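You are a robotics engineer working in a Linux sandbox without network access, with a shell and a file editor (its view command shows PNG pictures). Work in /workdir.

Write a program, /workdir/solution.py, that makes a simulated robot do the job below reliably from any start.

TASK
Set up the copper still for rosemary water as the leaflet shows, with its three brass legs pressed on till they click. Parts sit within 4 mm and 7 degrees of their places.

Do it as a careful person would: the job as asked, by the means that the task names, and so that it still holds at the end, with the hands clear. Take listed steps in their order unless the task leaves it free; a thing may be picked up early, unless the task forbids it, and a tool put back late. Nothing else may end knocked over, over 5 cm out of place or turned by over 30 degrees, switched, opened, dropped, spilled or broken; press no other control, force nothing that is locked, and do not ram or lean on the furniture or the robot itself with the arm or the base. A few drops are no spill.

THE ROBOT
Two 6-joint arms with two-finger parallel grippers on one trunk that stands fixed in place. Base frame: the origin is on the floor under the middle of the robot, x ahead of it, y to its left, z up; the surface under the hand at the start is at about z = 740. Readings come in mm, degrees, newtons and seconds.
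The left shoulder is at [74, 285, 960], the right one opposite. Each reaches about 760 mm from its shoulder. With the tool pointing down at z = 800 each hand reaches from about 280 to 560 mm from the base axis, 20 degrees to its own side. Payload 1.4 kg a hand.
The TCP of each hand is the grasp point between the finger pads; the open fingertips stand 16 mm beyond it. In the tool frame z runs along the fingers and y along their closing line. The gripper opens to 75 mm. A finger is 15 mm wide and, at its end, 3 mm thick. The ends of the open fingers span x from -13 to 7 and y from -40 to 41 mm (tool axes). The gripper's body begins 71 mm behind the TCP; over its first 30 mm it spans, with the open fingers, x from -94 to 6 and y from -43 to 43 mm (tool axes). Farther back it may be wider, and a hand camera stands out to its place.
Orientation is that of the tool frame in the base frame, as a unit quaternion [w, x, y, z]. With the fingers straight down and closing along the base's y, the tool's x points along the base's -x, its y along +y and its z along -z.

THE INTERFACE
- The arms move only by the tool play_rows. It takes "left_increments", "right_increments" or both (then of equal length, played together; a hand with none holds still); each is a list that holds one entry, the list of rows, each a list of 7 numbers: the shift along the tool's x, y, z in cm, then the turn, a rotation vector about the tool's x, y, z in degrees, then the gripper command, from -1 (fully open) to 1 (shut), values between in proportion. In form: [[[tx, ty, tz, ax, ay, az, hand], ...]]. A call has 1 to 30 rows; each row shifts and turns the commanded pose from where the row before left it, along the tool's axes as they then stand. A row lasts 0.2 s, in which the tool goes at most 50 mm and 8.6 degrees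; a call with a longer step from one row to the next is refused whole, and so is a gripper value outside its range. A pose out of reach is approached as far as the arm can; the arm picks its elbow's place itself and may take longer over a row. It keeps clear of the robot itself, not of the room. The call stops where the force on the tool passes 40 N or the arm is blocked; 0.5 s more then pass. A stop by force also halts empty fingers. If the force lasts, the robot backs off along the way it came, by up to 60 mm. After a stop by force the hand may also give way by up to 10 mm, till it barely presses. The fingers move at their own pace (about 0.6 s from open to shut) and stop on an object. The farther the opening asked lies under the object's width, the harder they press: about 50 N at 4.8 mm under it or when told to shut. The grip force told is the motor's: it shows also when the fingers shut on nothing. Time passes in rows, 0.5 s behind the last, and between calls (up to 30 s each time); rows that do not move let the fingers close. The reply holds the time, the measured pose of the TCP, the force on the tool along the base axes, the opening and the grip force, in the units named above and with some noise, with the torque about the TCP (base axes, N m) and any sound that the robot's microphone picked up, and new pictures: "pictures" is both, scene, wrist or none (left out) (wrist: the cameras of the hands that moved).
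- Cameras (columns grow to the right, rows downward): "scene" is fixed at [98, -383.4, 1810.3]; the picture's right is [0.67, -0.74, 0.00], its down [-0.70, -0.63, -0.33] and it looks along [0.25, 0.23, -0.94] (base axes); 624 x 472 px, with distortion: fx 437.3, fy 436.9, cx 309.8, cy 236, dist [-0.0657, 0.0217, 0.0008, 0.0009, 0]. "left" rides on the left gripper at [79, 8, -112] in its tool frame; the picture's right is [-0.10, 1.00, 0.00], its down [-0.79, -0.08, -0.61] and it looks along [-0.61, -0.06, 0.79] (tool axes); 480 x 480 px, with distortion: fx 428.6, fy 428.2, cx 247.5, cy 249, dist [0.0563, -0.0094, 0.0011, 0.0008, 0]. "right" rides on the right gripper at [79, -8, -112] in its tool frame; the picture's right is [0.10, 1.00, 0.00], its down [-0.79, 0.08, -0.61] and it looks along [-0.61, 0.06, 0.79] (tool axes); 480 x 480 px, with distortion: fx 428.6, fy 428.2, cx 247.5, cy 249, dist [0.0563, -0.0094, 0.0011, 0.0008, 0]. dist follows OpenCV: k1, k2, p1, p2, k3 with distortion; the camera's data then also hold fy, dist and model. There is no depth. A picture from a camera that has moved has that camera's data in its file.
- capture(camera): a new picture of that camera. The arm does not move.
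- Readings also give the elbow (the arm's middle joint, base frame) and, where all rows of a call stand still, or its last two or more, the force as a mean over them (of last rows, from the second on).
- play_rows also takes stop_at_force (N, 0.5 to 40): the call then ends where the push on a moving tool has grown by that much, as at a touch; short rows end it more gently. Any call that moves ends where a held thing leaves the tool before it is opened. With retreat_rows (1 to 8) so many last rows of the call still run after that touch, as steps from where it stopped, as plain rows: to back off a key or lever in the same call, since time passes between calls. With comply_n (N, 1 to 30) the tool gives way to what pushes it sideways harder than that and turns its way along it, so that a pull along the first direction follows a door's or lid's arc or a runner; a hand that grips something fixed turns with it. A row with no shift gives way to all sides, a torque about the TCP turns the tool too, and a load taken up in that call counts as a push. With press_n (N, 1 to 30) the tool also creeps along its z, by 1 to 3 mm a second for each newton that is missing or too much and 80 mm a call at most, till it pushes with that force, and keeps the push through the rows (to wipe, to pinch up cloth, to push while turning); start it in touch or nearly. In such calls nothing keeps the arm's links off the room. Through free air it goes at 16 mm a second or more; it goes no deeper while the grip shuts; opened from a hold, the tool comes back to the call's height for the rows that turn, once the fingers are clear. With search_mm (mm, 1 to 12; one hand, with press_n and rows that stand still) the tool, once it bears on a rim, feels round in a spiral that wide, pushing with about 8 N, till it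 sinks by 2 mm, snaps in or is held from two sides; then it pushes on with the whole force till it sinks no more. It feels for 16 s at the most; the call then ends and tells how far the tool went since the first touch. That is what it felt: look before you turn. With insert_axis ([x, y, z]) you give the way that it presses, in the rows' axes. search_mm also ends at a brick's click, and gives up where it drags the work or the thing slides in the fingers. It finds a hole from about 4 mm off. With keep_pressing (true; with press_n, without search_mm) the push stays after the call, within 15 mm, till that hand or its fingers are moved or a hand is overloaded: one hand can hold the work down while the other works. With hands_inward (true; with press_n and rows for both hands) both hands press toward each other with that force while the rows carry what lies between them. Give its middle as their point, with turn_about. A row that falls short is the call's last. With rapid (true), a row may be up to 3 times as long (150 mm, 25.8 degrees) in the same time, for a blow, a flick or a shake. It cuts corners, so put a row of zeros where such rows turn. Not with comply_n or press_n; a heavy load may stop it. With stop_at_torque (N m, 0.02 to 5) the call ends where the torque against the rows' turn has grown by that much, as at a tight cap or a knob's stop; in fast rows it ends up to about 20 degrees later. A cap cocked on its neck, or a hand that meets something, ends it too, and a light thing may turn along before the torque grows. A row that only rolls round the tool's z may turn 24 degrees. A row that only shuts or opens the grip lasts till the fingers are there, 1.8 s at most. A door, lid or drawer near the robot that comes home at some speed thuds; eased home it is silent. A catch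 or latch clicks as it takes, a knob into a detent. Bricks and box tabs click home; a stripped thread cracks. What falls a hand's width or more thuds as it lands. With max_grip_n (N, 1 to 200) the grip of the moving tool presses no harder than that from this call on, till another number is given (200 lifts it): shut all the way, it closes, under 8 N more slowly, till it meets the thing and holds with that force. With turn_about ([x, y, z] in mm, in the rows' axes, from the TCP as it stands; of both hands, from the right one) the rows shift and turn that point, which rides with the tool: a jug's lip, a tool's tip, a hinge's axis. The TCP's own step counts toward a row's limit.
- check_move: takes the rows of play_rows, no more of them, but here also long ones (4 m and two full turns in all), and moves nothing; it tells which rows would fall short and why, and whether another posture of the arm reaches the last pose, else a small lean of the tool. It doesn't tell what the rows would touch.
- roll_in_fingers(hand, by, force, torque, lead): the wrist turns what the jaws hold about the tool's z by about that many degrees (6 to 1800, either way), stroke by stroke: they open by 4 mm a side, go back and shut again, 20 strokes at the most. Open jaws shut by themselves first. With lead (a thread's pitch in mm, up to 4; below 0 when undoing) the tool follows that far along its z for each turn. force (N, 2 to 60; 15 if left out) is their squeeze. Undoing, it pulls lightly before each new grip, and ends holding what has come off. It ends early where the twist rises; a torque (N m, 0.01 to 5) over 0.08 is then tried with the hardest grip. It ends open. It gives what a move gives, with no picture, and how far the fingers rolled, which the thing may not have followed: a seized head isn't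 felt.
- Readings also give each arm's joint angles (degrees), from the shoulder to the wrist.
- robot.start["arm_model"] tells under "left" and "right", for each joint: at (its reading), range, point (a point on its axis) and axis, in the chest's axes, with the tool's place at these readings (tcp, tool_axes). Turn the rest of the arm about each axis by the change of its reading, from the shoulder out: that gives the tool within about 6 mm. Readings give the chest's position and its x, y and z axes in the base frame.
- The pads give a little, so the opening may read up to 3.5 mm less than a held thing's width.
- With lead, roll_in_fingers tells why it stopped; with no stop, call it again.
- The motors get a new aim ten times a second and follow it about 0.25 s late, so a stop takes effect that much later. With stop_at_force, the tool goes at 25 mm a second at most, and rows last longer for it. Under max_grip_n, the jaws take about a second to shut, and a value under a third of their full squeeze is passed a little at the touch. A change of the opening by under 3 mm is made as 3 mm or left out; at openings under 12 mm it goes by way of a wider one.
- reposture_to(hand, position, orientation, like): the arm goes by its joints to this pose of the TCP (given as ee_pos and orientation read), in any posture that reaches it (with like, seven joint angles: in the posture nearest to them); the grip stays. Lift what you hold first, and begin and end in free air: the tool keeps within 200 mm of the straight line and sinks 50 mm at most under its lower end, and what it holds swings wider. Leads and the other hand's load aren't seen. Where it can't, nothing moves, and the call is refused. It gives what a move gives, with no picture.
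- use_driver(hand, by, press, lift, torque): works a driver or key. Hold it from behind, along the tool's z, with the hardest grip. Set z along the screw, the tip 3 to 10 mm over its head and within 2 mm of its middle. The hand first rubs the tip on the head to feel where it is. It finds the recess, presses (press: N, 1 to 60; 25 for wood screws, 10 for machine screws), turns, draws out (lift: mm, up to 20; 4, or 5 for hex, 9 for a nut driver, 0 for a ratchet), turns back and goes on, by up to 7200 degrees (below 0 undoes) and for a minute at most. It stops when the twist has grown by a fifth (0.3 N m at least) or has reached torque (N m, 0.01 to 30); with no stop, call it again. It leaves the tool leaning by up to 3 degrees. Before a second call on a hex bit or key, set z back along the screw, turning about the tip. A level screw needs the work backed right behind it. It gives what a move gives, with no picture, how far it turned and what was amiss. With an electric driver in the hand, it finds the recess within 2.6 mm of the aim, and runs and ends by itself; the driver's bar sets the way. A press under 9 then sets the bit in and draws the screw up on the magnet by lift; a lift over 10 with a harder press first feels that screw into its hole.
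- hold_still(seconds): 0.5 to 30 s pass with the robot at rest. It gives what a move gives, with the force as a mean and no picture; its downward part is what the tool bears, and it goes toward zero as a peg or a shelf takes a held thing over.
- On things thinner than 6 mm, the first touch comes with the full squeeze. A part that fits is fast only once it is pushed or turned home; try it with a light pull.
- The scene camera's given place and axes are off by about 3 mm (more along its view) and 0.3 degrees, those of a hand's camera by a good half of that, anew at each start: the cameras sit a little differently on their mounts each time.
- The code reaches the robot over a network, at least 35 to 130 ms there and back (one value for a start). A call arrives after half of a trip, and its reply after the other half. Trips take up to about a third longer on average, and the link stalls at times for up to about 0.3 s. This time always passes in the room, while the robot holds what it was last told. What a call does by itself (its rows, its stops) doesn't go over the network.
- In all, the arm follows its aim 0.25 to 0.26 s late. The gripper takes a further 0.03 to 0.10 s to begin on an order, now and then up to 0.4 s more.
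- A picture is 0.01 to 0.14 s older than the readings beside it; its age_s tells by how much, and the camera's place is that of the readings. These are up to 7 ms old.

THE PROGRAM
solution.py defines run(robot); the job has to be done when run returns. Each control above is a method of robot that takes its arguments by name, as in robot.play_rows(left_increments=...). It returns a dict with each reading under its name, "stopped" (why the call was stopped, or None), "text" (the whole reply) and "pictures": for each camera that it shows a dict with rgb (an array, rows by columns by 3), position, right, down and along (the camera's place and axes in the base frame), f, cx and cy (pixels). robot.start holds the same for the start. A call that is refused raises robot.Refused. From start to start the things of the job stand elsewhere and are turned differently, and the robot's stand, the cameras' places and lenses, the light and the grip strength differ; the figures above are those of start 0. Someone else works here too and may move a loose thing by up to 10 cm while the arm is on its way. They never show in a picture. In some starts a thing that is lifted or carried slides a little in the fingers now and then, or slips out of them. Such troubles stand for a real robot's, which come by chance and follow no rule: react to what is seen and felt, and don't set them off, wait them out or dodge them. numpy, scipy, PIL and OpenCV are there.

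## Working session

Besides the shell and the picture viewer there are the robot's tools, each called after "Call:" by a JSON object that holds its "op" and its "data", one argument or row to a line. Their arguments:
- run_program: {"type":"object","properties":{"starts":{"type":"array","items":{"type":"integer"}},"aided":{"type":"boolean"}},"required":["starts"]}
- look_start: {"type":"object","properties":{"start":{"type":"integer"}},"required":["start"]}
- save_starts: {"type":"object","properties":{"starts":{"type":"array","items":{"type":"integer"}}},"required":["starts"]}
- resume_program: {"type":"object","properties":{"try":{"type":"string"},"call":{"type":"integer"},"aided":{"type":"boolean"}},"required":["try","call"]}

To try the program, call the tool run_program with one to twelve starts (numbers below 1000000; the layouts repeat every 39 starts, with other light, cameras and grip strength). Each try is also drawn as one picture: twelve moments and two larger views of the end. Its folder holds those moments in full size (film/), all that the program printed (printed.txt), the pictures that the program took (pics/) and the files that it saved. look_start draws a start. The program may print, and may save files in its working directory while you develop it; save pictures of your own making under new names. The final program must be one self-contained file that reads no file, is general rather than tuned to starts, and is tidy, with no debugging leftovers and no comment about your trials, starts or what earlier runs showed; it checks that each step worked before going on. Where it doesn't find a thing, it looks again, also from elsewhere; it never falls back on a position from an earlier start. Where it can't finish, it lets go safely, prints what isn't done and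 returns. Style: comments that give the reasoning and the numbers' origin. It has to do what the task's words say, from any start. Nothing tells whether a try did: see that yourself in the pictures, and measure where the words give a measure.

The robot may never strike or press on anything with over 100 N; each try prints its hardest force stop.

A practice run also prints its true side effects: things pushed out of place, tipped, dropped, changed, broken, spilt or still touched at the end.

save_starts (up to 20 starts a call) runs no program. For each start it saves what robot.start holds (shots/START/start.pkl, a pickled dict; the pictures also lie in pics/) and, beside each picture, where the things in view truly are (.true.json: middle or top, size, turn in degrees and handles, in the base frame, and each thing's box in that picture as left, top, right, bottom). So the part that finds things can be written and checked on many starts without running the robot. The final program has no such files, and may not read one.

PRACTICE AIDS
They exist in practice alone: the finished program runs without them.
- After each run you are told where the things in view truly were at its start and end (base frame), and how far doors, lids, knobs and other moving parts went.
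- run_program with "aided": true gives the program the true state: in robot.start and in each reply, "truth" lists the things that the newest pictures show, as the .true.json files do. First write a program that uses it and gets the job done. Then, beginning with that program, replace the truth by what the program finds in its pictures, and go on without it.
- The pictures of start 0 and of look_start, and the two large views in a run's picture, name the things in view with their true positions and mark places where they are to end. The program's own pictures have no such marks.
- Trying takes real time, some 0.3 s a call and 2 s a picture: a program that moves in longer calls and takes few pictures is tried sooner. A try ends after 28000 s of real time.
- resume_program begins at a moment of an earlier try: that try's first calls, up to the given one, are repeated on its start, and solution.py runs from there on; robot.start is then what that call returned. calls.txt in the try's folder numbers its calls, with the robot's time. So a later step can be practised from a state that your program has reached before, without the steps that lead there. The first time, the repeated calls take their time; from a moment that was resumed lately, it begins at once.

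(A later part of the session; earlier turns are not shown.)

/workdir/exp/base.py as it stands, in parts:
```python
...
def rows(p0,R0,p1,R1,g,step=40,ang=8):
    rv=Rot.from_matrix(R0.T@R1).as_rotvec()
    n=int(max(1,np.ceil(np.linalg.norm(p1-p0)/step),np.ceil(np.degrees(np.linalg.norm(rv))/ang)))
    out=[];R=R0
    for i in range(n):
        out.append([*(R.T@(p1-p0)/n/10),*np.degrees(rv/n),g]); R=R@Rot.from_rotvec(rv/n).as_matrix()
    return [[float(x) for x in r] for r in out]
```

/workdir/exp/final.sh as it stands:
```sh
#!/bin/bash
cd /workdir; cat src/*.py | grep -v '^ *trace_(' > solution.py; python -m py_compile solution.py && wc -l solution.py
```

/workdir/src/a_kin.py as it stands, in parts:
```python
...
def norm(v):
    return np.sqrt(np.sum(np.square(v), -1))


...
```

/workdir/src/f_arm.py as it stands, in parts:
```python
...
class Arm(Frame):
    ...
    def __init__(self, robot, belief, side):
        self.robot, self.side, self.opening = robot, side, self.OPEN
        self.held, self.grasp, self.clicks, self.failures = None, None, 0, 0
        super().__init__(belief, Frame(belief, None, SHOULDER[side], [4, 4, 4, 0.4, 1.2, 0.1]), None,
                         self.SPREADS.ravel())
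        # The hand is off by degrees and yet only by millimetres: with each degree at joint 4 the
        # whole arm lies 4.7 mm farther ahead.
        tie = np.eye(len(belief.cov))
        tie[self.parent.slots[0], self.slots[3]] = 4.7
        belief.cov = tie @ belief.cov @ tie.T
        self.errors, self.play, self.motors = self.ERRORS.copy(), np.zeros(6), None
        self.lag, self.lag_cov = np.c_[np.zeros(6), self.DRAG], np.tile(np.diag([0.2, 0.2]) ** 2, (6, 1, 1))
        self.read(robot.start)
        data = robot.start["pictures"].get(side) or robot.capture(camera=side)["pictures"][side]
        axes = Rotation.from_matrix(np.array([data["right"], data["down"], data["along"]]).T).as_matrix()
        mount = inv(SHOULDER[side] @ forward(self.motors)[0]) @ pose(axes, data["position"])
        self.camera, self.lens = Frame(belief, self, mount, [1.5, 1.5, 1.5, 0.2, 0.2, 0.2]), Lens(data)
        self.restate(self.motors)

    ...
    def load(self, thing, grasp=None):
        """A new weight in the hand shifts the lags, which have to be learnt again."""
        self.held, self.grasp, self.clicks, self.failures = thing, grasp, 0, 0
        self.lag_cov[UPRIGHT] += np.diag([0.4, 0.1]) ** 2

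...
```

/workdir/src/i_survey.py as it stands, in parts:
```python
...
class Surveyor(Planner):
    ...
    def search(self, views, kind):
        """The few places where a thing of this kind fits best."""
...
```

```bash
cd /workdir && grep -hE '#|"""' src/b_shape.py src/d_pic.py src/d_search.py | sed -E 's/^ +//' | cut -c1-175
```

```text
# ----------------------------------------------------------------------------------------------
# Shapes: turned pieces and convex blocks. They give the edges seen from a point (to be matched
# with a picture), what a ray hits (to tell what is hidden) and distances (to keep clear).
# ----------------------------------------------------------------------------------------------
"""A profile of (radius, height[, material]) corners turned about the z axis of `at`.
from its corner on. A plain piece shows no edge but its silhouette; `trust` weighs its edges."""
"""With a `rounding` (the radius of its edges) a box shows its silhouette as edges."""
SPACING = 1.5       # mm between edge samples: about 4 px at the fingers
# Blocks alone get a speck of a turned piece at one corner, so that no array is empty.
"""Points all round each corner, and along each side."""
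"""A few points spread evenly over the surface, each the farthest from those before it."""
"""Points on the circle of each corner, with the faces that meet there."""
"""Points, tangents and whether each is an edge as seen from `eye` (nothing hidden yet)."""
# A cone's silhouette is the pair of its lines along which the normal is square to the sight.
"""Distance to, and material of, the first surface along each unit ray from `eye`."""
# On a strip nr * r = k - nz * z; squared, this is a quadratic along the ray.
"""How far each point lies outside (negative: inside); `reach` stands for anything farther."""
"""Distance, material and index of the first of the (shape, pose) along each ray from the origin."""
"""How far each point is from the nearest (shape, pose), up to `reach`; in portions, to spare memory."""
# The hand in the tool's frame, after the task's figures and triangulation in the cameras' pictures.
# Sections of a finger: z, x of its back edge, x of its front edge, thickness.
"""Fingers and the plate that they run on come first: they are what the hand's camera sees."""
"""Rows of x, y, z, radius that fill the hand, the finer the nearer the fingertips."""
"""Balls along upper arm, forearm and wrist, and on the motor of joint 5, which sticks out."""
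# ----------------------------------------------------------------------------------------------
# Pictures
# ----------------------------------------------------------------------------------------------
# A colour is (light, tint, warmth): log brightness, log red/green less 0.4 of the warmth (the share
# that goes with a lamp's colour), log green/blue; all relative to the grey fingers, which removes
# exposure and cast. Material, mean and spread, as measured on the kit:
[COPPER, 1.30, 0.24, 0.28, 0.30, 0.07, 0.12],       # its glare
[COPPER, -0.10, 1.00, 0.80, 0.40, 0.45, 0.35],      # its hollows
[BLUE, 0.65, 0.03, -0.12, 0.30, 0.08, 0.16],        # its sides, which mirror the table
[BLACK, -0.25, 0.10, 0.06, 0.30, 0.05, 0.08],       # beside copper
[WHITE, 0.85, 0.010, 0.04, 0.35, 0.020, 0.05],      # its underside, lit by the table
[WHITE, 0.95, -0.065, -0.01, 0.30, 0.025, 0.05],    # lit by the mat
[MIRROR, 0.78, -0.09, 0.01, 0.25, 0.025, 0.04],     # bright steel over the mat
[MIRROR, 0.80, 0.00, 0.06, 0.30, 0.035, 0.05],      # over the table
[MIRROR, 1.00, 0.008, 0.01, 0.35, 0.028, 0.07]])    # where it faces up
SHADE = np.array([-0.9, 0, 0.11])       # in the hand's shadow there is only the room's warmer light
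r, g, b = np.moveaxis(np.log(rgb + 4), -1, 0)      # the 4 keeps the grain of dark pixels small
"""Index into the table of likenesses; the bins are finest near grey, where materials crowd."""
"""For each material and colour bin how well they fit: 1 for the material that fits best."""
"""Pixels of points in the camera's frame (OpenCV's lens model)."""
self.free = outside > 4 + np.arange(self.size[1])[:, None] ** 2 / 25000     # nearer is less sure
self.rgb = (256 * rgb).astype(np.uint16)        # half the memory: a search keeps dozens of pictures
"""The light changes over the table, and is not the fingers'. Mat, table and plinth show how."""
"""The fit of the colour at uv (n, ..., 2) to each row's material (n)."""
"""The visible edges of a shape at pose T in the camera, with the materials on both sides."""
# Samples closer than 3 px along an edge would only repeat each other.
# An edge shows if the shape is there on one side, and the sight gets that far on one side.
# A faint edge (one material) right beside a plain one (two materials) would snap to that.
"""Contrast across the edges if they lay at uv (n, ..., 2), and a merit from 0 to 1.
of the colours on both sides; what lies behind the shape is less certain and counts less."""
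"""Along each normal, the offsets (px) of the peaks of contrast and their merits."""
"""Pixels along each normal for a step of the pose."""
"""The pose of a shape whose edges fit a picture best, given a guess and its covariance.
fix the pose, and step leads from the guess to it."""
# From wide to narrow, each edge is drawn to the peaks near it in proportion to their merits.
# The 7th unknown: blur and glare make a silhouette look up to half a pixel fat or thin.
# Hundreds of edges would claim hundredths of a mm; the models and the light allow only this.
"""How well the colours within the outline fit."""
"""Shift the whole outline over the part of the picture where it may be. Gives the doubt that is left."""
# ----------------------------------------------------------------------------------------------
# Searching: colour tells where a thing may be and how it may lie, then its edges decide.
# ----------------------------------------------------------------------------------------------
"""A picture with its camera's pose, and what every third pixel should show."""
"""For each material and pixel, by how much it fits better than what should be there."""
weight = self.open * np.where(self.material <= WOOD, 1, 0.6 * (self.material < OTHER))  # parts are less plain
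"""Whether a small thing at each point would be in plain view."""
"""The pose in which a thing, turned by R, rests with its middle at a pixel."""
"""(overlap, pose) for the likeliest attitudes at each patch of the kind's colours."""
scale = self.picture.focal[0] / 3 * shape.radius        # coarse pixels, times the distance
"""Of items that begin with their score, the best few of each group, the best first."""
"""Of a pose that rests on the floor, or with one side on the board's edge (by up to 17 degrees)."""
# Quality, the share of its edges that show, tells best what a thing is. Evidence counts the sharp
# ones among them, and tells best how it lies: a wrong attitude can fit well, but only a part of it.
"""Fit a pose to all views that show it."""
A = adjoint(pose(p=kind.shape.centre)) * [1.5, 1.5, 1.5, 0.3, 0.3, 0.3]        # each camera's own error
# Where colours tell nothing, grain passes for half of the edges, but for faint ones.
"""Whether two finds or things would be the same object; one of other colours may lie in or on it."""
"""Whether two finds or things of one kind lie the same way."""
"""Those of the finds that have the same thing lie otherwise."""
```

```bash
cd /workdir && cp -r src old/src_043 && exp/final.sh && python /tmp/names.py solution.py; awk 'length>120' solution.py | head; grep -nE "trace_|print\(|open\(|pickle|truth" solution.py; python -m pyflakes solution.py 2>&1 | head
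```

```text
2471 solution.py
unused globals ['LEG', 'run']
never read {'__len__'}
unknown attrs {'reshape'}
2450:                print(f"{step.name}: {setback}")
2471:    print(f"Not in place: {undone}." if undone else "The still is set up.")
python3.13: No module named pyflakes
```

Call:
{"op": "run_program", "data": {
  "starts": [235,236,237,238,239,240,241,242,243,244],
  "aided": false
}}

```text
start 235: the program ran to its end; ended at 2284 s after 1113 calls; force stops 0; side effects: none; picture: runs/044_start235/film.png
truly, at the start (base frame, mm): still plinth middle [443.0, -90.0, 764.0], turned -90.0 degrees; copper boiler middle [503.0, 132.0, 783.0], turned -90.0 degrees; red seal middle [388.0, 135.0, 753.0], turned -90.0 degrees; copper column middle [461.0, 390.0, 765.0], turned 8.0 degrees; herb basket middle [296.0, 142.0, 780.0], turned -90.0 degrees; red seal middle [395.0, 344.0, 745.0], turned 118.0 degrees; copper dome middle [335.0, 238.0, 779.0], turned -28.0 degrees; blue bottle middle [257.0, -100.0, 775.0], turned -63.0 degrees; drip cone middle [449.0, -448.0, 764.0], turned -136.0 degrees; cooler cradle middle [492.0, -315.0, 756.0], turned -70.0 degrees; copper cooler middle [274.0, -503.0, 776.0], turned 157.0 degrees; copper coil middle [485.0, -519.0, 787.0], turned 29.0 degrees; arched pipe middle [303.0, -90.0, 785.0], turned -90.0 degrees; dial thermometer middle [358.0, -436.0, 763.0], turned -81.0 degrees; brass leg middle [383.0, -280.0, 798.0], turned -90.0 degrees; brass leg middle [383.0, -326.0, 798.0], turned -90.0 degrees
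truly, at the end (base frame, mm): still plinth middle [443.0, -90.0, 764.0], turned -90.0 degrees; copper boiler middle [444.0, -23.0, 803.0], turned -113.0 degrees; red seal middle [444.0, -23.0, 835.0], turned -100.0 degrees; copper column middle [444.0, -23.0, 860.0], turned -153.0 degrees; red seal middle [444.0, -23.0, 888.0], turned 79.0 degrees; copper dome middle [444.0, -23.0, 913.0], turned -67.0 degrees; cooler cradle middle [443.0, -163.0, 869.0], turned -90.0 degrees; copper cooler middle [444.0, -156.0, 895.0], turned -134.0 degrees; copper coil middle [445.0, -156.0, 898.0], turned 71.0 degrees; arched pipe middle [444.0, -90.0, 967.0], turned -90.0 degrees; dial thermometer middle [444.0, -89.0, 1002.0], turned -22.0 degrees; brass leg middle [483.0, -133.0, 819.0], turned -43.0 degrees; brass leg middle [403.0, -133.0, 819.0], turned -45.0 degrees
bottle: the right arm stopped: stopped in row 9 (right hand): the held thing left the tool; the commanded pose is now the measured one
upper seal: the left arm stopped: stopped in row 9 (left hand): the held thing left the tool; the commanded pose is now the measured one
The still is set up.

start 236: the program ran to its end; ended at 2230 s after 1103 calls; force stops 0; side effects: none; picture: runs/044_start236/film.png
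truly, at the start (base frame, mm): still plinth middle [393.0, -90.0, 764.0], turned -90.0 degrees; copper boiler middle [469.0, 126.0, 783.0], turned -69.0 degrees; red seal middle [338.0, 135.0, 753.0], turned -90.0 degrees; copper column middle [333.0, 337.0, 771.0], turned 8.0 degrees; herb basket middle [236.0, 164.0, 780.0], turned -100.0 degrees; red seal middle [345.0, 254.0, 753.0], turned -42.0 degrees; copper dome middle [437.0, 327.0, 775.0], turned 106.0 degrees; blue bottle middle [215.0, -226.0, 775.0], turned -114.0 degrees; drip cone middle [435.0, -435.0, 764.0], turned -119.0 degrees; cooler cradle middle [450.0, -322.0, 756.0], turned -90.0 degrees; copper cooler middle [350.0, -523.0, 770.0], turned 148.0 degrees; copper coil middle [281.0, -383.0, 795.0], turned 90.0 degrees; arched pipe middle [253.0, -90.0, 785.0], turned -90.0 degrees; brass leg middle [333.0, -280.0, 798.0], turned -90.0 degrees; brass leg middle [333.0, -326.0, 798.0], turned -90.0 degrees; brass leg middle [333.0, -372.0, 798.0], turned -90.0 degrees
truly, at the end (base frame, mm): still plinth middle [393.0, -90.0, 764.0], turned -90.0 degrees; copper boiler middle [394.0, -23.0, 803.0], turned -86.0 degrees; red seal middle [394.0, -23.0, 835.0], turned -107.0 degrees; copper column middle [393.0, -23.0, 860.0], turned -46.0 degrees; red seal middle [393.0, -23.0, 888.0], turned -73.0 degrees; copper dome middle [393.0, -24.0, 913.0], turned 45.0 degrees; blue bottle middle [393.0, -156.0, 795.0], turned -79.0 degrees; drip cone middle [393.0, -156.0, 827.0], turned -76.0 degrees; cooler cradle middle [393.0, -163.0, 869.0], turned -90.0 degrees; copper cooler middle [392.0, -156.0, 895.0], turned -136.0 degrees; copper coil middle [392.0, -156.0, 898.0], turned 135.0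 degrees; arched pipe middle [392.0, -90.0, 967.0], turned -91.0 degrees; dial thermometer middle [393.0, -90.0, 1002.0], turned 89.0 degrees; brass leg middle [433.0, -133.0, 819.0], turned -43.0 degrees; brass leg middle [353.0, -133.0, 819.0], turned -40.0 degrees; still kit board middle [358.0, -90.0, 754.0], turned -90.0 degrees
column: the column is not where it was
cooler: the right arm stopped: stopped in row 9 (right hand): the held thing left the tool; the commanded pose is now the measured one
cooler: the right arm stopped: stopped in row 9 (right hand): the held thing left the tool; the commanded pose is now the measured one
The still is set up.

start 237: the program ran to its end; ended at 2219 s after 1095 calls; force stops 0; side effects: none; picture: runs/044_start237/film.png
truly, at the start (base frame, mm): still plinth middle [393.0, -140.0, 764.0], turned -90.0 degrees; copper boiler middle [453.0, 82.0, 783.0], turned -90.0 degrees; red seal middle [338.0, 85.0, 753.0], turned -90.0 degrees; copper column middle [598.0, 183.0, 765.0], turned -89.0 degrees; herb basket middle [255.0, 111.0, 780.0], turned -23.0 degrees; red seal middle [305.0, 278.0, 750.0], turned 3.0 degrees; copper dome middle [389.0, 190.0, 779.0], turned -63.0 degrees; blue bottle middle [206.0, -144.0, 775.0], turned 126.0 degrees; drip cone middle [279.0, -409.0, 764.0], turned 44.0 degrees; cooler cradle middle [430.0, -362.0, 756.0], turned -2.0 degrees; copper cooler middle [419.0, -482.0, 778.0], turned 28.0 degrees; copper coil middle [299.0, -548.0, 787.0], turned 26.0 degrees; arched pipe middle [253.0, -140.0, 785.0], turned -90.0 degrees; dial thermometer middle [487.0, -571.0, 755.0], turned -4.0 degrees; brass leg middle [333.0, -330.0, 798.0], turned -90.0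 degrees; brass leg middle [333.0, -376.0, 798.0], turned -90.0 degrees
truly, at the end (base frame, mm): still plinth middle [393.0, -140.0, 764.0], turned -90.0 degrees; copper boiler middle [394.0, -73.0, 803.0], turned -110.0 degrees; red seal middle [394.0, -74.0, 835.0], turned -100.0 degrees; copper column middle [394.0, -74.0, 860.0], turned -140.0 degrees; red seal middle [394.0, -74.0, 888.0], turned -102.0 degrees; copper dome middle [394.0, -74.0, 913.0], turned -87.0 degrees; blue bottle middle [393.0, -206.0, 795.0], turned 139.0 degrees; cooler cradle middle [399.0, -202.0, 869.0], turned 30.0 degrees; copper cooler middle [393.0, -206.0, 895.0], turned 74.0 degrees; copper coil middle [393.0, -207.0, 898.0], turned 87.0 degrees; arched pipe middle [394.0, -140.0, 967.0], turned -90.0 degrees; dial thermometer middle [394.0, -141.0, 1002.0], turned 57.0 degrees; brass leg middle [393.0, -252.0, 819.0], turned -73.0 degrees; brass leg middle [353.0, -183.0, 819.0], turned -31.0 degrees; still kit board middle [358.0, -140.0, 754.0], turned -90.0 degrees
The still is set up.

start 238: the program ran to its end; ended at 2192 s after 1084 calls; force stops 0; side effects: none; picture: runs/044_start238/film.png
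truly, at the start (base frame, mm): still plinth middle [393.0, 10.0, 764.0], turned -90.0 degrees; copper boiler middle [453.0, 232.0, 783.0], turned -90.0 degrees; red seal middle [354.0, 263.0, 753.0], turned -154.0 degrees; copper column middle [435.0, 335.0, 779.0], turned -173.0 degrees; herb basket middle [246.0, 242.0, 780.0], turned -90.0 degrees; red seal middle [229.0, 416.0, 752.0], turned 2.0 degrees; copper dome middle [379.0, 442.0, 771.0], turned 69.0 degrees; blue bottle middle [274.0, -190.0, 775.0], turned 151.0 degrees; drip cone middle [360.0, -407.0, 756.0], turned -45.0 degrees; cooler cradle middle [484.0, -212.0, 756.0], turned 179.0 degrees; copper cooler middle [491.0, -404.0, 776.0], turned 2.0 degrees; copper coil middle [192.0, -270.0, 787.0], turned -127.0 degrees; arched pipe middle [253.0, 10.0, 785.0], turned -90.0 degrees; dial thermometer middle [427.0, -374.0, 763.0], turned 179.0 degrees; brass leg middle [333.0, -180.0, 798.0], turned -90.0 degrees; brass leg middle [333.0, -226.0, 798.0], turned -90.0 degrees
truly, at the end (base frame, mm): still plinth middle [393.0, 10.0, 764.0], turned -90.0 degrees; copper boiler middle [394.0, 78.0, 803.0], turned -107.0 degrees; red seal middle [394.0, 77.0, 835.0], turned 169.0 degrees; copper column middle [394.0, 77.0, 860.0], turned 158.0 degrees; red seal middle [394.0, 76.0, 888.0], turned -3.0 degrees; copper dome middle [394.0, 76.0, 913.0], turned 10.0 degrees; blue bottle middle [394.0, -56.0, 795.0], turned 168.0 degrees; cooler cradle middle [387.0, -52.0, 869.0], turned 150.0 degrees; copper cooler middle [394.0, -56.0, 895.0], turned 47.0 degrees; copper coil middle [394.0, -56.0, 898.0], turned -36.0 degrees; arched pipe middle [394.0, 10.0, 967.0], turned -90.0 degrees;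 dial thermometer middle [394.0, 10.0, 1002.0], turned -118.0 degrees; brass leg middle [393.0, -102.0, 819.0], turned -76.0 degrees; brass leg middle [353.0, -33.0, 819.0], turned -46.0 degrees
The still is set up.

start 239: the program ran to its end; ended at 2266 s after 1109 calls; force stops 0; side effects: none; picture: runs/044_start239/film.png
truly, at the start (base frame, mm): still plinth middle [460.0, 55.0, 764.0], turned -94.0 degrees; copper boiler middle [453.0, 282.0, 783.0], turned -90.0 degrees; red seal middle [323.0, 295.0, 753.0], turned 35.0 degrees; copper column middle [530.0, 456.0, 775.0], turned -116.0 degrees; herb basket middle [246.0, 292.0, 780.0], turned -90.0 degrees; red seal middle [259.0, 450.0, 753.0], turned -150.0 degrees; copper dome middle [395.0, 478.0, 775.0], turned 71.0 degrees; drip cone middle [330.0, -369.0, 756.0], turned -63.0 degrees; cooler cradle middle [423.0, -182.0, 756.0], turned 167.0 degrees; copper cooler middle [492.0, -323.0, 778.0], turned 89.0 degrees; copper coil middle [316.0, -299.0, 795.0], turned 123.0 degrees; arched pipe middle [253.0, 60.0, 785.0], turned -90.0 degrees; brass leg middle [333.0, -130.0, 798.0], turned -90.0 degrees; brass leg middle [333.0, -176.0, 798.0], turned -90.0 degrees; brass leg middle [333.0, -222.0, 798.0], turned -90.0 degrees; still kit board middle [358.0, 60.0, 754.0], turned -90.0 degrees
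truly, at the end (base frame, mm): still plinth middle [460.0, 55.0, 764.0], turned -94.0 degrees; copper boiler middle [465.0, 122.0, 803.0], turned -116.0 degrees; red seal middle [465.0, 122.0, 835.0], turned 8.0 degrees; copper column middle [466.0, 122.0, 860.0], turned -163.0 degrees; red seal middle [466.0, 122.0, 888.0], turned 114.0 degrees; copper dome middle [466.0, 122.0, 913.0], turned -1.0 degrees; blue bottle middle [456.0, -10.0, 795.0], turned -25.0 degrees; cooler cradle middle [450.0, -6.0, 869.0], turned 147.0 degrees; copper cooler middle [455.0, -9.0, 895.0], turned 121.0 degrees; copper coil middle [455.0, -10.0, 898.0], turned 153.0 degrees; arched pipe middle [460.0, 56.0, 967.0], turned -95.0 degrees; dial thermometer middle [460.0, 56.0, 1002.0], turned 12.0 degrees; brass leg middle [453.0, -57.0, 819.0], turned -96.0 degrees; brass leg middle [497.0, 10.0, 819.0], turned -77.0 degrees; brass leg middle [418.0, 15.0, 819.0], turned -57.0 degrees
bottle: the bottle lies otherwise than it seemed
herb basket: the herb basket is not where it was
thermometer: the thermometer is not where it was
The still is set up.

start 240: the program ran to its end; ended at 2077 s after 1033 calls; force stops 0; side effects: none; picture: runs/044_start240/film.png
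truly, at the start (base frame, mm): still plinth middle [443.0, -90.0, 764.0], turned -90.0 degrees; copper boiler middle [503.0, 132.0, 783.0], turned -90.0 degrees; red seal middle [413.0, 164.0, 753.0], turned 180.0 degrees; copper column middle [644.0, 316.0, 765.0], turned 102.0 degrees; herb basket middle [295.0, 155.0, 780.0], turned -27.0 degrees; red seal middle [352.0, 318.0, 752.0], turned -3.0 degrees; copper dome middle [503.0, 329.0, 775.0], turned -175.0 degrees; blue bottle middle [317.0, -287.0, 775.0], turned 100.0 degrees; drip cone middle [316.0, -383.0, 764.0], turned 2.0 degrees; cooler cradle middle [484.0, -308.0, 756.0], turned 36.0 degrees; copper cooler middle [545.0, -467.0, 778.0], turned 42.0 degrees; copper coil middle [430.0, -480.0, 795.0], turned -137.0 degrees; arched pipe middle [303.0, -90.0, 785.0], turned -90.0 degrees; dial thermometer middle [313.0, -450.0, 763.0], turned 11.0 degrees; brass leg middle [383.0, -280.0, 798.0], turned -90.0 degrees; brass leg middle [383.0, -326.0, 798.0], turned -90.0 degrees
truly, at the end (base frame, mm): still plinth middle [443.0, -90.0, 764.0], turned -90.0 degrees; copper boiler middle [444.0, -23.0, 803.0], turned -118.0 degrees; red seal middle [444.0, -23.0, 835.0], turned 168.0 degrees; copper column middle [444.0, -23.0, 860.0], turned 19.0 degrees; red seal middle [444.0, -24.0, 888.0], turned -38.0 degrees; copper dome middle [444.0, -24.0, 913.0], turned 134.0 degrees; cooler cradle middle [449.0, -152.0, 869.0], turned 30.0 degrees; copper cooler middle [443.0, -155.0, 895.0], turned 75.0 degrees; copper coil middle [443.0, -156.0, 898.0], turned -92.0 degrees; arched pipe middle [444.0, -90.0, 967.0], turned -90.0 degrees; dial thermometer middle [444.0, -89.0, 1002.0], turned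 89.0 degrees; brass leg middle [443.0, -202.0, 819.0], turned -75.0 degrees; brass leg middle [403.0, -133.0, 819.0], turned -44.0 degrees; still kit board middle [408.0, -90.0, 754.0], turned -90.0 degrees
The still is set up.

start 241: the program ran to its end; ended at 2087 s after 1053 calls; force stops 0; side effects: none; picture: runs/044_start241/film.png
truly, at the start (base frame, mm): still plinth middle [493.0, -140.0, 764.0], turned -90.0 degrees; copper boiler middle [553.0, 82.0, 783.0], turned -90.0 degrees; red seal middle [454.0, 120.0, 753.0], turned -94.0 degrees; copper column middle [700.0, 175.0, 765.0], turned -90.0 degrees; herb basket middle [346.0, 92.0, 780.0], turned -90.0 degrees; red seal middle [336.0, 177.0, 753.0], turned -169.0 degrees; copper dome middle [490.0, 352.0, 764.0], turned -109.0 degrees; blue bottle middle [360.0, -358.0, 775.0], turned -146.0 degrees; drip cone middle [332.0, -561.0, 756.0], turned 28.0 degrees; cooler cradle middle [550.0, -372.0, 756.0], turned -90.0 degrees; copper cooler middle [460.0, -550.0, 776.0], turned -52.0 degrees; copper coil middle [356.0, -473.0, 794.0], turned 94.0 degrees; arched pipe middle [353.0, -140.0, 785.0], turned -90.0 degrees; dial thermometer middle [300.0, -414.0, 763.0], turned 0.0 degrees; brass leg middle [433.0, -330.0, 798.0], turned -90.0 degrees; brass leg middle [433.0, -376.0, 798.0], turned -90.0 degrees
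truly, at the end (base frame, mm): still plinth middle [493.0, -140.0, 764.0], turned -90.0 degrees; copper boiler middle [493.0, -73.0, 803.0], turned -106.0 degrees; red seal middle [494.0, -73.0, 835.0], turned -109.0 degrees; copper column middle [494.0, -73.0, 860.0], turned -73.0 degrees; red seal middle [494.0, -73.0, 888.0], turned 160.0 degrees; copper dome middle [494.0, -73.0, 913.0], turned -21.0 degrees; blue bottle middle [493.0, -206.0, 795.0], turned -116.0 degrees; drip cone middle [492.0, -206.0, 827.0], turned 89.0 degrees; cooler cradle middle [494.0, -213.0, 869.0], turned -90.0 degrees; copper cooler middle [493.0, -206.0, 895.0], turned 3.0 degrees; copper coil middle [494.0, -206.0, 898.0], turned 140.0 degrees; arched pipe middle [494.0, -139.0, 967.0], turned -90.0 degrees; dial thermometer middle [494.0, -139.0, 1002.0], turned 77.0 degrees; brass leg middle [493.0, -252.0, 819.0], turned -90.0 degrees; brass leg middle [533.0, -183.0, 819.0], turned -61.0 degrees; brass leg middle [453.0, -183.0, 819.0], turned -59.0 degrees
The still is set up.

start 242: the program ran to its end; ended at 1883 s after 1000 calls; force stops 0; side effects: none; picture: runs/044_start242/film.png
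truly, at the start (base frame, mm): still plinth middle [493.0, -40.0, 764.0], turned -90.0 degrees; copper boiler middle [566.0, 167.0, 783.0], turned 165.0 degrees; red seal middle [438.0, 185.0, 753.0], turned -90.0 degrees; copper column middle [568.0, 382.0, 775.0], turned 161.0 degrees; herb basket middle [346.0, 192.0, 780.0], turned -90.0 degrees; red seal middle [335.0, 354.0, 753.0], turned -132.0 degrees; copper dome middle [477.0, 345.0, 779.0], turned 173.0 degrees; blue bottle middle [327.0, -235.0, 775.0], turned 159.0 degrees; drip cone middle [409.0, -449.0, 756.0], turned 177.0 degrees; cooler cradle middle [503.0, -239.0, 756.0], turned -4.0 degrees; copper cooler middle [583.0, -410.0, 778.0], turned 104.0 degrees; copper coil middle [476.0, -445.0, 787.0], turned -55.0 degrees; arched pipe middle [353.0, -40.0, 785.0], turned -90.0 degrees; dial thermometer middle [520.0, -323.0, 763.0], turned 106.0 degrees; brass leg middle [433.0, -230.0, 798.0], turned -90.0 degrees; brass leg middle [433.0, -276.0, 798.0], turned -90.0 degrees
truly, at the end (base frame, mm): still plinth middle [493.0, -40.0, 764.0], turned -90.0 degrees; copper boiler middle [494.0, 28.0, 803.0], turned 146.0 degrees; red seal middle [494.0, 28.0, 835.0], turned -104.0 degrees; copper column middle [494.0, 28.0, 860.0], turned 115.0 degrees; red seal middle [494.0, 28.0, 888.0], turned 141.0 degrees; copper dome middle [494.0, 28.0, 913.0], turned 128.0 degrees; cooler cradle middle [500.0, -102.0, 869.0], turned 30.0 degrees; copper cooler middle [494.0, -105.0, 895.0], turned 150.0 degrees; copper coil middle [495.0, -105.0, 898.0], turned -6.0 degrees; arched pipe middle [495.0, -39.0, 967.0], turned -90.0 degrees; dial thermometer middle [495.0, -39.0, 1002.0], turned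 137.0 degrees; brass leg middle [533.0, -83.0, 819.0], turned -58.0 degrees; brass leg middle [453.0, -83.0, 819.0], turned -63.0 degrees
The still is set up.

start 243: the program ran to its end; ended at 2044 s after 1086 calls; force stops 0; side effects: none; picture: runs/044_start243/film.png
truly, at the start (base frame, mm): still plinth middle [587.0, -60.0, 764.0], turned -95.0 degrees; copper boiler middle [603.0, 182.0, 783.0], turned -90.0 degrees; red seal middle [493.0, 205.0, 753.0], turned 27.0 degrees; copper column middle [668.0, 443.0, 765.0], turned -12.0 degrees; herb basket middle [384.0, 208.0, 780.0], turned -18.0 degrees; red seal middle [368.0, 375.0, 751.0], turned -34.0 degrees; copper dome middle [516.0, 377.0, 775.0], turned -76.0 degrees; blue bottle middle [354.0, -157.0, 775.0], turned 86.0 degrees; drip cone middle [548.0, -450.0, 756.0], turned 173.0 degrees; cooler cradle middle [574.0, -284.0, 756.0], turned -25.0 degrees; copper cooler middle [409.0, -468.0, 774.0], turned -165.0 degrees; copper coil middle [632.0, -450.0, 787.0], turned 146.0 degrees; arched pipe middle [403.0, -40.0, 785.0], turned -90.0 degrees; dial thermometer middle [458.0, -375.0, 763.0], turned -21.0 degrees; brass leg middle [483.0, -230.0, 798.0], turned -90.0 degrees; brass leg middle [483.0, -276.0, 798.0], turned -90.0 degrees
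truly, at the end (base frame, mm): still plinth middle [587.0, -60.0, 764.0], turned -95.0 degrees; copper boiler middle [594.0, 7.0, 803.0], turned -115.0 degrees; red seal middle [594.0, 7.0, 835.0], turned 10.0 degrees; copper column middle [595.0, 7.0, 860.0], turned -5.0 degrees; red seal middle [595.0, 7.0, 888.0], turned -125.0 degrees; copper dome middle [595.0, 7.0, 913.0], turned -132.0 degrees; cooler cradle middle [589.0, -122.0, 869.0], turned 25.0 degrees; copper cooler middle [582.0, -125.0, 895.0], turned -122.0 degrees; copper coil middle [583.0, -125.0, 898.0], turned 177.0 degrees; arched pipe middle [589.0, -59.0, 967.0], turned -95.0 degrees; dial thermometer middle [589.0, -58.0, 1002.0], turned 27.0 degrees; brass leg middle [578.0, -172.0, 819.0], turned -87.0 degrees; brass leg middle [544.0, -100.0, 819.0], turned -77.0 degrees
The still is set up.

start 244: the program ran to its end; ended at 1942 s after 1021 calls; force stops 0; side effects: none; picture: runs/044_start244/film.png
truly, at the start (base frame, mm): still plinth middle [530.0, 50.0, 764.0], turned -74.0 degrees; copper boiler middle [553.0, 282.0, 783.0], turned -90.0 degrees; red seal middle [438.0, 285.0, 753.0], turned -90.0 degrees; copper column middle [600.0, 426.0, 779.0], turned -95.0 degrees; herb basket middle [346.0, 292.0, 780.0], turned -90.0 degrees; red seal middle [356.0, 467.0, 752.0], turned -149.0 degrees; copper dome middle [485.0, 529.0, 764.0], turned -150.0 degrees; blue bottle middle [347.0, -149.0, 775.0], turned -52.0 degrees; drip cone middle [303.0, -296.0, 764.0], turned -170.0 degrees; cooler cradle middle [517.0, -179.0, 756.0], turned 170.0 degrees; copper cooler middle [581.0, -289.0, 778.0], turned -96.0 degrees; copper coil middle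 [470.0, -321.0, 795.0], turned -54.0 degrees; arched pipe middle [353.0, 60.0, 785.0], turned -90.0 degrees; dial thermometer middle [611.0, -371.0, 755.0], turned 76.0 degrees; brass leg middle [433.0, -130.0, 798.0], turned -90.0 degrees; brass leg middle [433.0, -176.0, 798.0], turned -90.0 degrees
truly, at the end (base frame, mm): still plinth middle [530.0, 50.0, 764.0], turned -74.0 degrees; copper boiler middle [512.0, 115.0, 803.0], turned -104.0 degrees; red seal middle [511.0, 114.0, 835.0], turned -102.0 degrees; copper column middle [511.0, 114.0, 860.0], turned -124.0 degrees; red seal middle [511.0, 114.0, 888.0], turned 155.0 degrees; copper dome middle [512.0, 114.0, 913.0], turned 14.0 degrees; blue bottle middle [549.0, -14.0, 795.0], turned -56.0 degrees; cooler cradle middle [542.0, -11.0, 869.0], turned 166.0 degrees; copper cooler middle [549.0, -13.0, 895.0], turned -69.0 degrees; copper coil middle [549.0, -13.0, 898.0], turned -21.0 degrees; arched pipe middle [530.0, 50.0, 967.0], turned -74.0 degrees; dial thermometer middle [531.0, 50.0, 1002.0], turned 120.0 degrees; brass leg middle [580.0, 20.0, 819.0], turned -73.0 degrees; brass leg middle [504.0, -2.0, 819.0], turned -75.0 degrees
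The still is set up.
```

View /workdir/runs/044_start235/film.png

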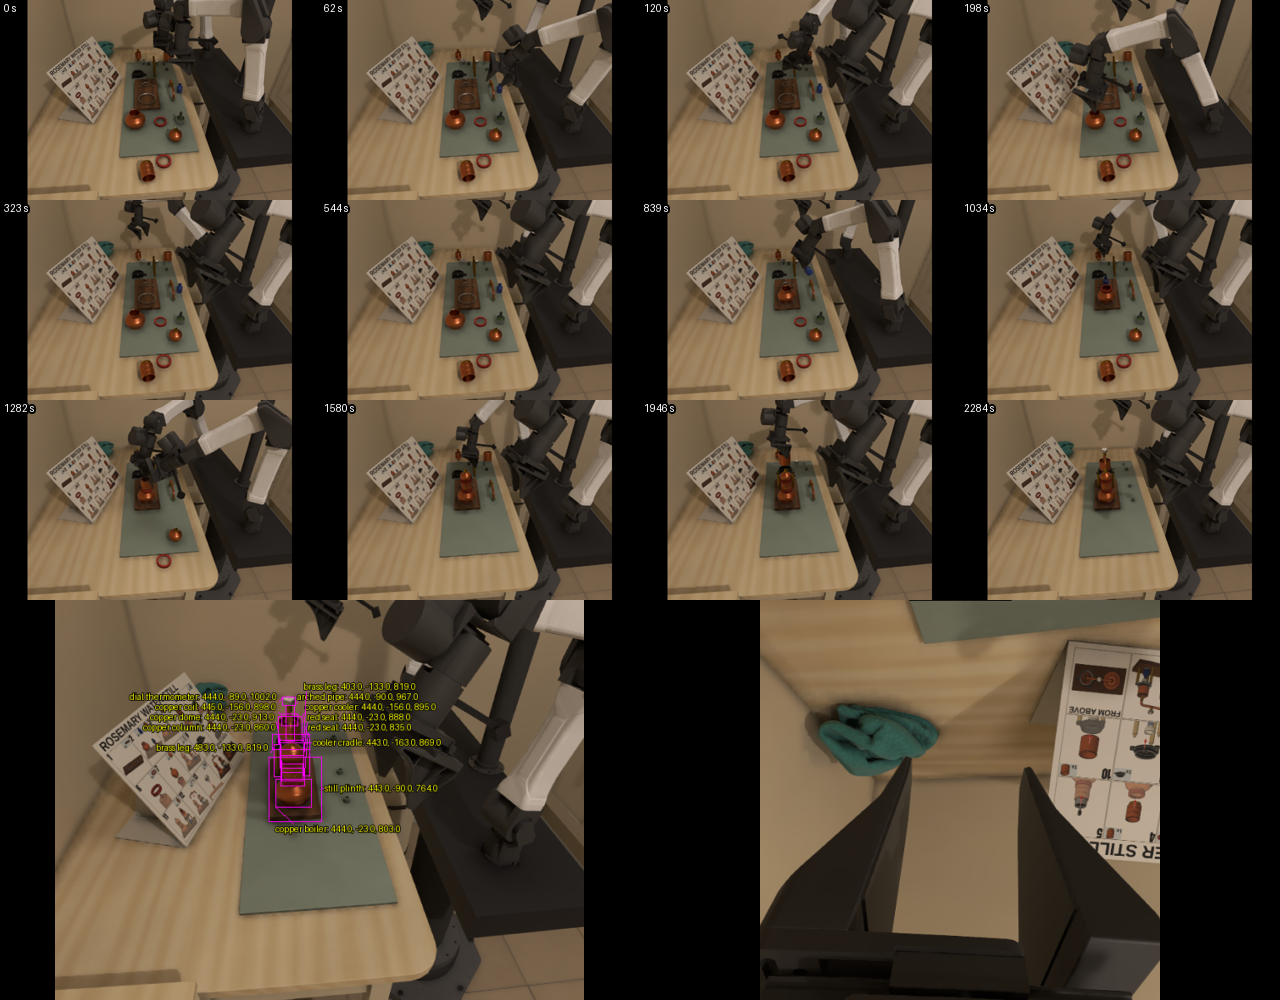

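```bash
cd /workdir && ls runs/044_start235 runs/044_start235/film; ls runs/044_start235/pics | tail -8; tail -5 runs/044_start235/calls.txt | cut -c1-250; for s in $(seq 235 244); do echo -n "$s clicks: "; grep -ciE "click|snap" runs/044_start$s/calls.txt; done
```

```text
runs/044_start235:
calls.txt
film
film.png
pics
printed.txt
solution.py

runs/044_start235/film:
00_0s.png
01_62s.png
02_120s.png
03_198s.png
04_323s.png
05_544s.png
06_839s.png
07_1034s.png
08_1282s.png
09_1580s.png
10_1946s.png
11_2284s.png
984_right.json
984_right.png
987_right.json
987_right.png
990_right.json
990_right.png
996_right.json
996_right.png
1109 2269.9 s play_rows
1110 2276.2 s play_rows
1111 2277.1 s reposture_to
1112 2283.0 s play_rows
1113 2283.8 s reposture_to
235 clicks: 0
236 clicks: 0
237 clicks: 0
238 clicks: 0
239 clicks: 0
240 clicks: 0
241 clicks: 0
242 clicks: 0
243 clicks: 0
244 clicks: 0
```

```bash
cd /workdir && cat runs/044_start235/pics/984_right.json | head -c 600; cat > exp/hid.py <<'EOF'
import sys,glob,json,re,numpy as np,cv2
# hid.py RUN  start:x,y,yaw ...   crops of the late low views of the bottle stack and of the column's mouth
run=sys.argv[1];rows=[]
for a in sys.argv[2:]:
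    s,p=a.split(':');x,y,yaw=map(float,p.split(','));d=np.array([np.cos(np.radians(yaw)),np.sin(np.radians(yaw)),0])
    B=np.array([x,y,818])+66*d;pics=[]
    for f in glob.glob(f'runs/{run}_start{s}/pics/*.json'):
        if 'scene' in f: continue
        pics.append((int(re.search(r'/(\d+)_',f[f.index('pics'):]).group(1)),f,json.load(open(f))))
    pics.sort(key=lambda p:p[0]);N=pics[-1][0];best=None
    for n,f,j in pics:
        v=B-j['position'];c=np.array([j['right'],j['down'],j['along']])@v
        if c[2]<100 or n<N-330: continue
        u=c[:2]/c[2]*j['f']+[j['cx'],j['cy']];r=62/c[2]*j['f'];el=np.degrees(np.arcsin(-v[2]/np.linalg.norm(v)))
        if u[0]-r<0 or u[0]+r>480 or u[1]-r<0 or u[1]+0.7*r>330: continue
        sc=el+c[2]/25+40*max(0,(v/np.linalg.norm(v))@d)-n/20
        if best is None or sc<best[0]: best=(sc,n,f,u,r)
    _,n,f,u,r=best;im=cv2.imread(f[:-4]+'png');im=cv2.resize(im[int(u[1]-r):int(u[1]+r),int(u[0]-r):int(u[0]+r)],(256,256),interpolation=cv2.INTER_CUBIC)
    im=(255*(im/np.percentile(im,99.5)).clip(0,1)**0.75).astype(np.uint8);cv2.putText(im,f'{s} #{n}/{N}',(3,14),0,0.5,(255,255,255),1);rows.append(im)
rows+=[rows[0]*0]*(-len(rows)%5)
cv2.imwrite('v/o.png',np.vstack([np.hstack(rows[i:i+5]) for i in range(0,len(rows),5)]))
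EOF
python exp/hid.py 044 235:443,-90,-90 236:393,-90,-90 237:393,-140,-90 238:393,10,-90 239:460,55,-94 240:443,-90,-90 241:493,-140,-90 242:493,-40,-90 243:587,-60,-95 244:530,50,-74
```

```text
{"position": [185.5, -471.5, 956.7], "right": [0.6627, 0.742, 0.1013], "down": [0.5139, -0.549, 0.6592], "along": [0.5448, -0.3848, -0.7451], "f": 428.6, "cx": 247.5, "cy": 249.0, "fy": 428.2, "dist": [0.0563, -0.0094, 0.0011, 0.0008, 0], "model": "radial", "age_s": 0.037}Traceback (most recent call last):
  File "/workdir/exp/hid.py", line 18, in <module>
    _,n,f,u,r=best;im=cv2.imread(f[:-4]+'png');im=cv2.resize(im[int(u[1]-r):int(u[1]+r),int(u[0]-r):int(u[0]+r)],(256,256),interpolation=cv2.INTER_CUBIC)
    ^^^^^^^^^
TypeError: cannot unpack non-iterable NoneType object
```

View /workdir/v/o.png

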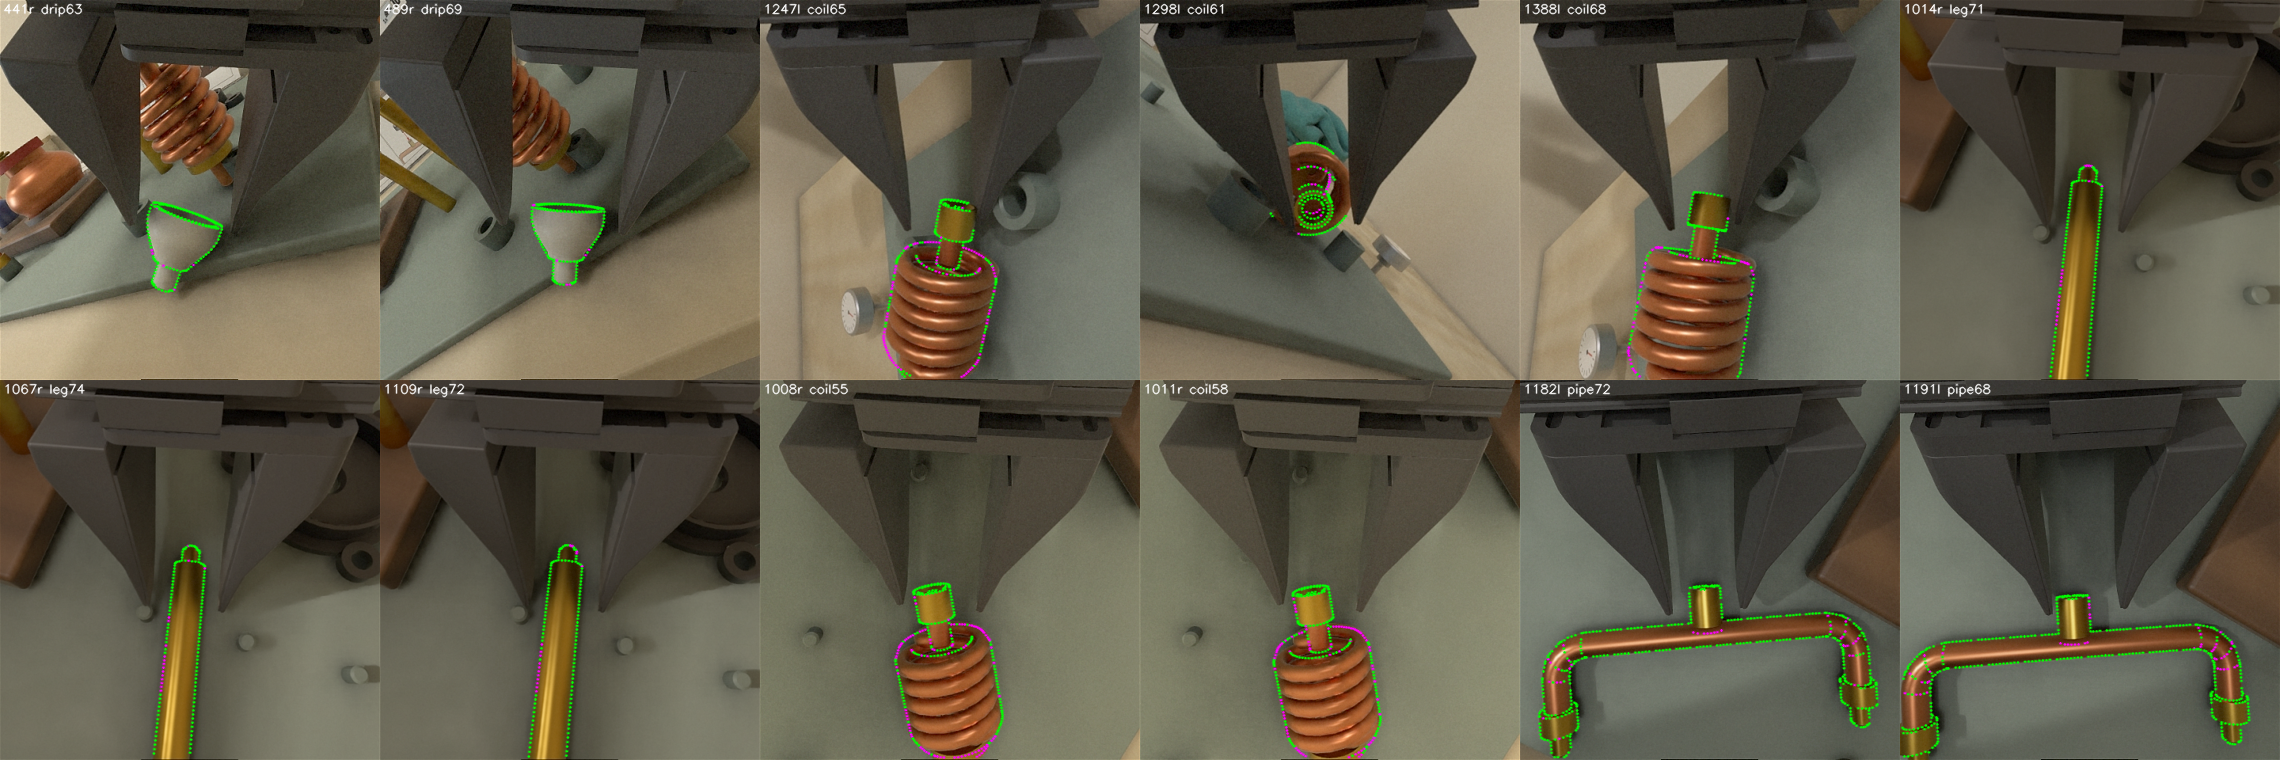

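```bash
cd /workdir && sed -i 's/if u\[0\]-r<0 or u\[0\]+r>480 or u\[1\]-r<0 or u\[1\]+0.7\*r>330: continue/if u[0]-0.7*r<0 or u[0]+0.7*r>480 or u[1]-0.5*r<0 or u[1]+0.5*r>400: continue/; s/n<N-330/n<N-420/; s/im=cv2.resize(im\[int(u\[1\]-r):int(u\[1\]+r),int(u\[0\]-r):int(u\[0\]+r)\]/im=cv2.resize(cv2.getRectSubPix(im,(int(2.3*r),int(2.3*r)),(float(u[0]),float(u[1])))/' exp/hid.py && python exp/hid.py 044 235:443,-90,-90 236:393,-90,-90 237:393,-140,-90 238:393,10,-90 239:460,55,-94 240:443,-90,-90 241:493,-140,-90 242:493,-40,-90 243:587,-60,-95 244:530,50,-74 && echo ok
```

```text
ok
```

View /workdir/v/o.png

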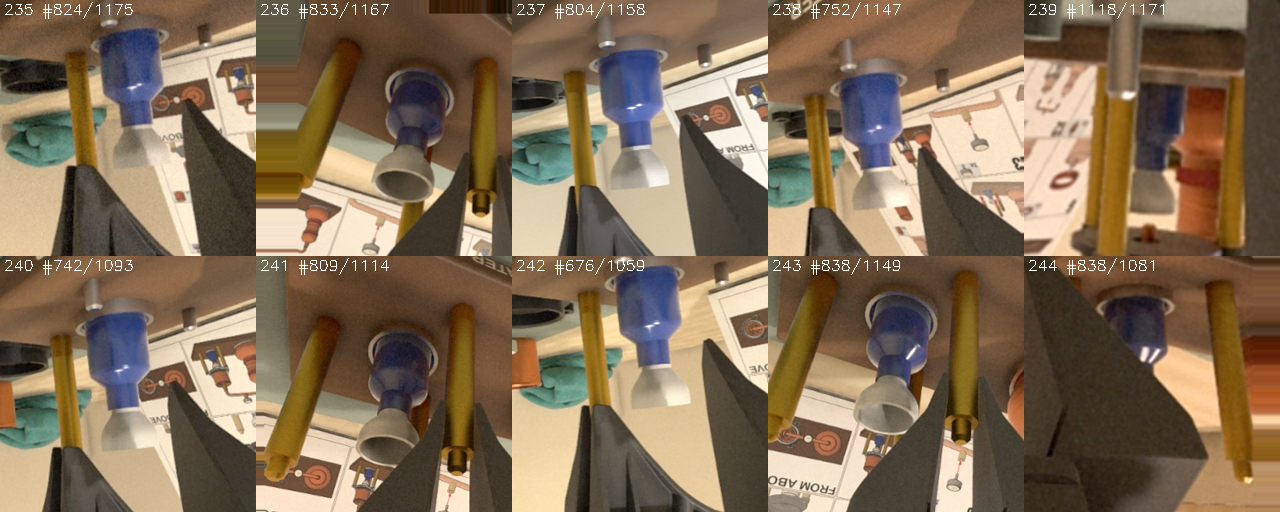

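```bash
cd /workdir && cat > exp/hid2.py <<'EOF'
import sys,glob,json,re,numpy as np,cv2
run=sys.argv[1];A=[];K=[]
def crop(f,u,r,t):
    im=cv2.imread(f[:-4]+'png');im=cv2.resize(cv2.getRectSubPix(im,(int(2*r),int(2*r)),(float(u[0]),float(u[1]))),(220,220),interpolation=cv2.INTER_CUBIC)[::-1,::-1]
    im=np.ascontiguousarray((255*(im/np.percentile(im,99.5)).clip(0,1)**0.75).astype(np.uint8));cv2.putText(im,t,(3,14),0,0.45,(255,255,255),1);return im
for a in sys.argv[2:]:
    s,p=a.split(':');x,y,yaw=map(float,p.split(','));d=np.array([np.cos(np.radians(yaw)),np.sin(np.radians(yaw)),0])
    pics=sorted((int(re.search(r'/(\d+)_',f[f.index('pics'):]).group(1)),f) for f in glob.glob(f'runs/{run}_start{s}/pics/*.json') if 'scene' not in f)
    N=pics[-1][0]
    def find(P,R,test,lo,hi,elmax):
        for n,f in pics[::-1]:
            if not lo<n<hi: continue
            j=json.load(open(f));v=P-j['position'];c=np.array([j['right'],j['down'],j['along']])@v
            if not 100<c[2]<420 or np.degrees(np.arcsin(-v[2]/np.linalg.norm(v)))>elmax: continue
            u=c[:2]/c[2]*j['f']+[j['cx'],j['cy']];r=R/c[2]*j['f']
            if min(u)<0.3*r or max(u)>480-0.3*r: continue
            im=cv2.getRectSubPix(cv2.imread(f[:-4]+'png'),(int(1.6*r),int(1.6*r)),(float(u[0]),float(u[1]))).astype(float)+3
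            if test(im,c[2]/j['f']): return crop(f,u,r,f'{s} #{n}/{N}')
        return np.zeros((220,220,3),np.uint8)
    blue=lambda im,mm:((im[...,0]>1.5*im[...,2])&(im[...,0]>1.4*im[...,1])).sum()*mm*mm>550
    A.append(find(np.array([x,y,822])+66*d,80,blue,0,9999,50))
    herb=lambda im,mm:((im[...,1]>1.02*im[...,2])&(im[...,1]>1.45*im[...,0])).sum()*mm*mm>60
    K.append(find(np.array([x,y,888])-68*d,45,herb,0,9999,90))
rows=A+K
cv2.imwrite('v/o.png',np.vstack([np.hstack(rows[i:i+5]) for i in range(0,len(rows),5)]))
EOF
python exp/hid2.py 044 235:443,-90,-90 236:393,-90,-90 237:393,-140,-90 238:393,10,-90 239:460,55,-94 240:443,-90,-90 241:493,-140,-90 242:493,-40,-90 243:587,-60,-95 244:530,50,-74 && echo ok
```

```text
ok
```

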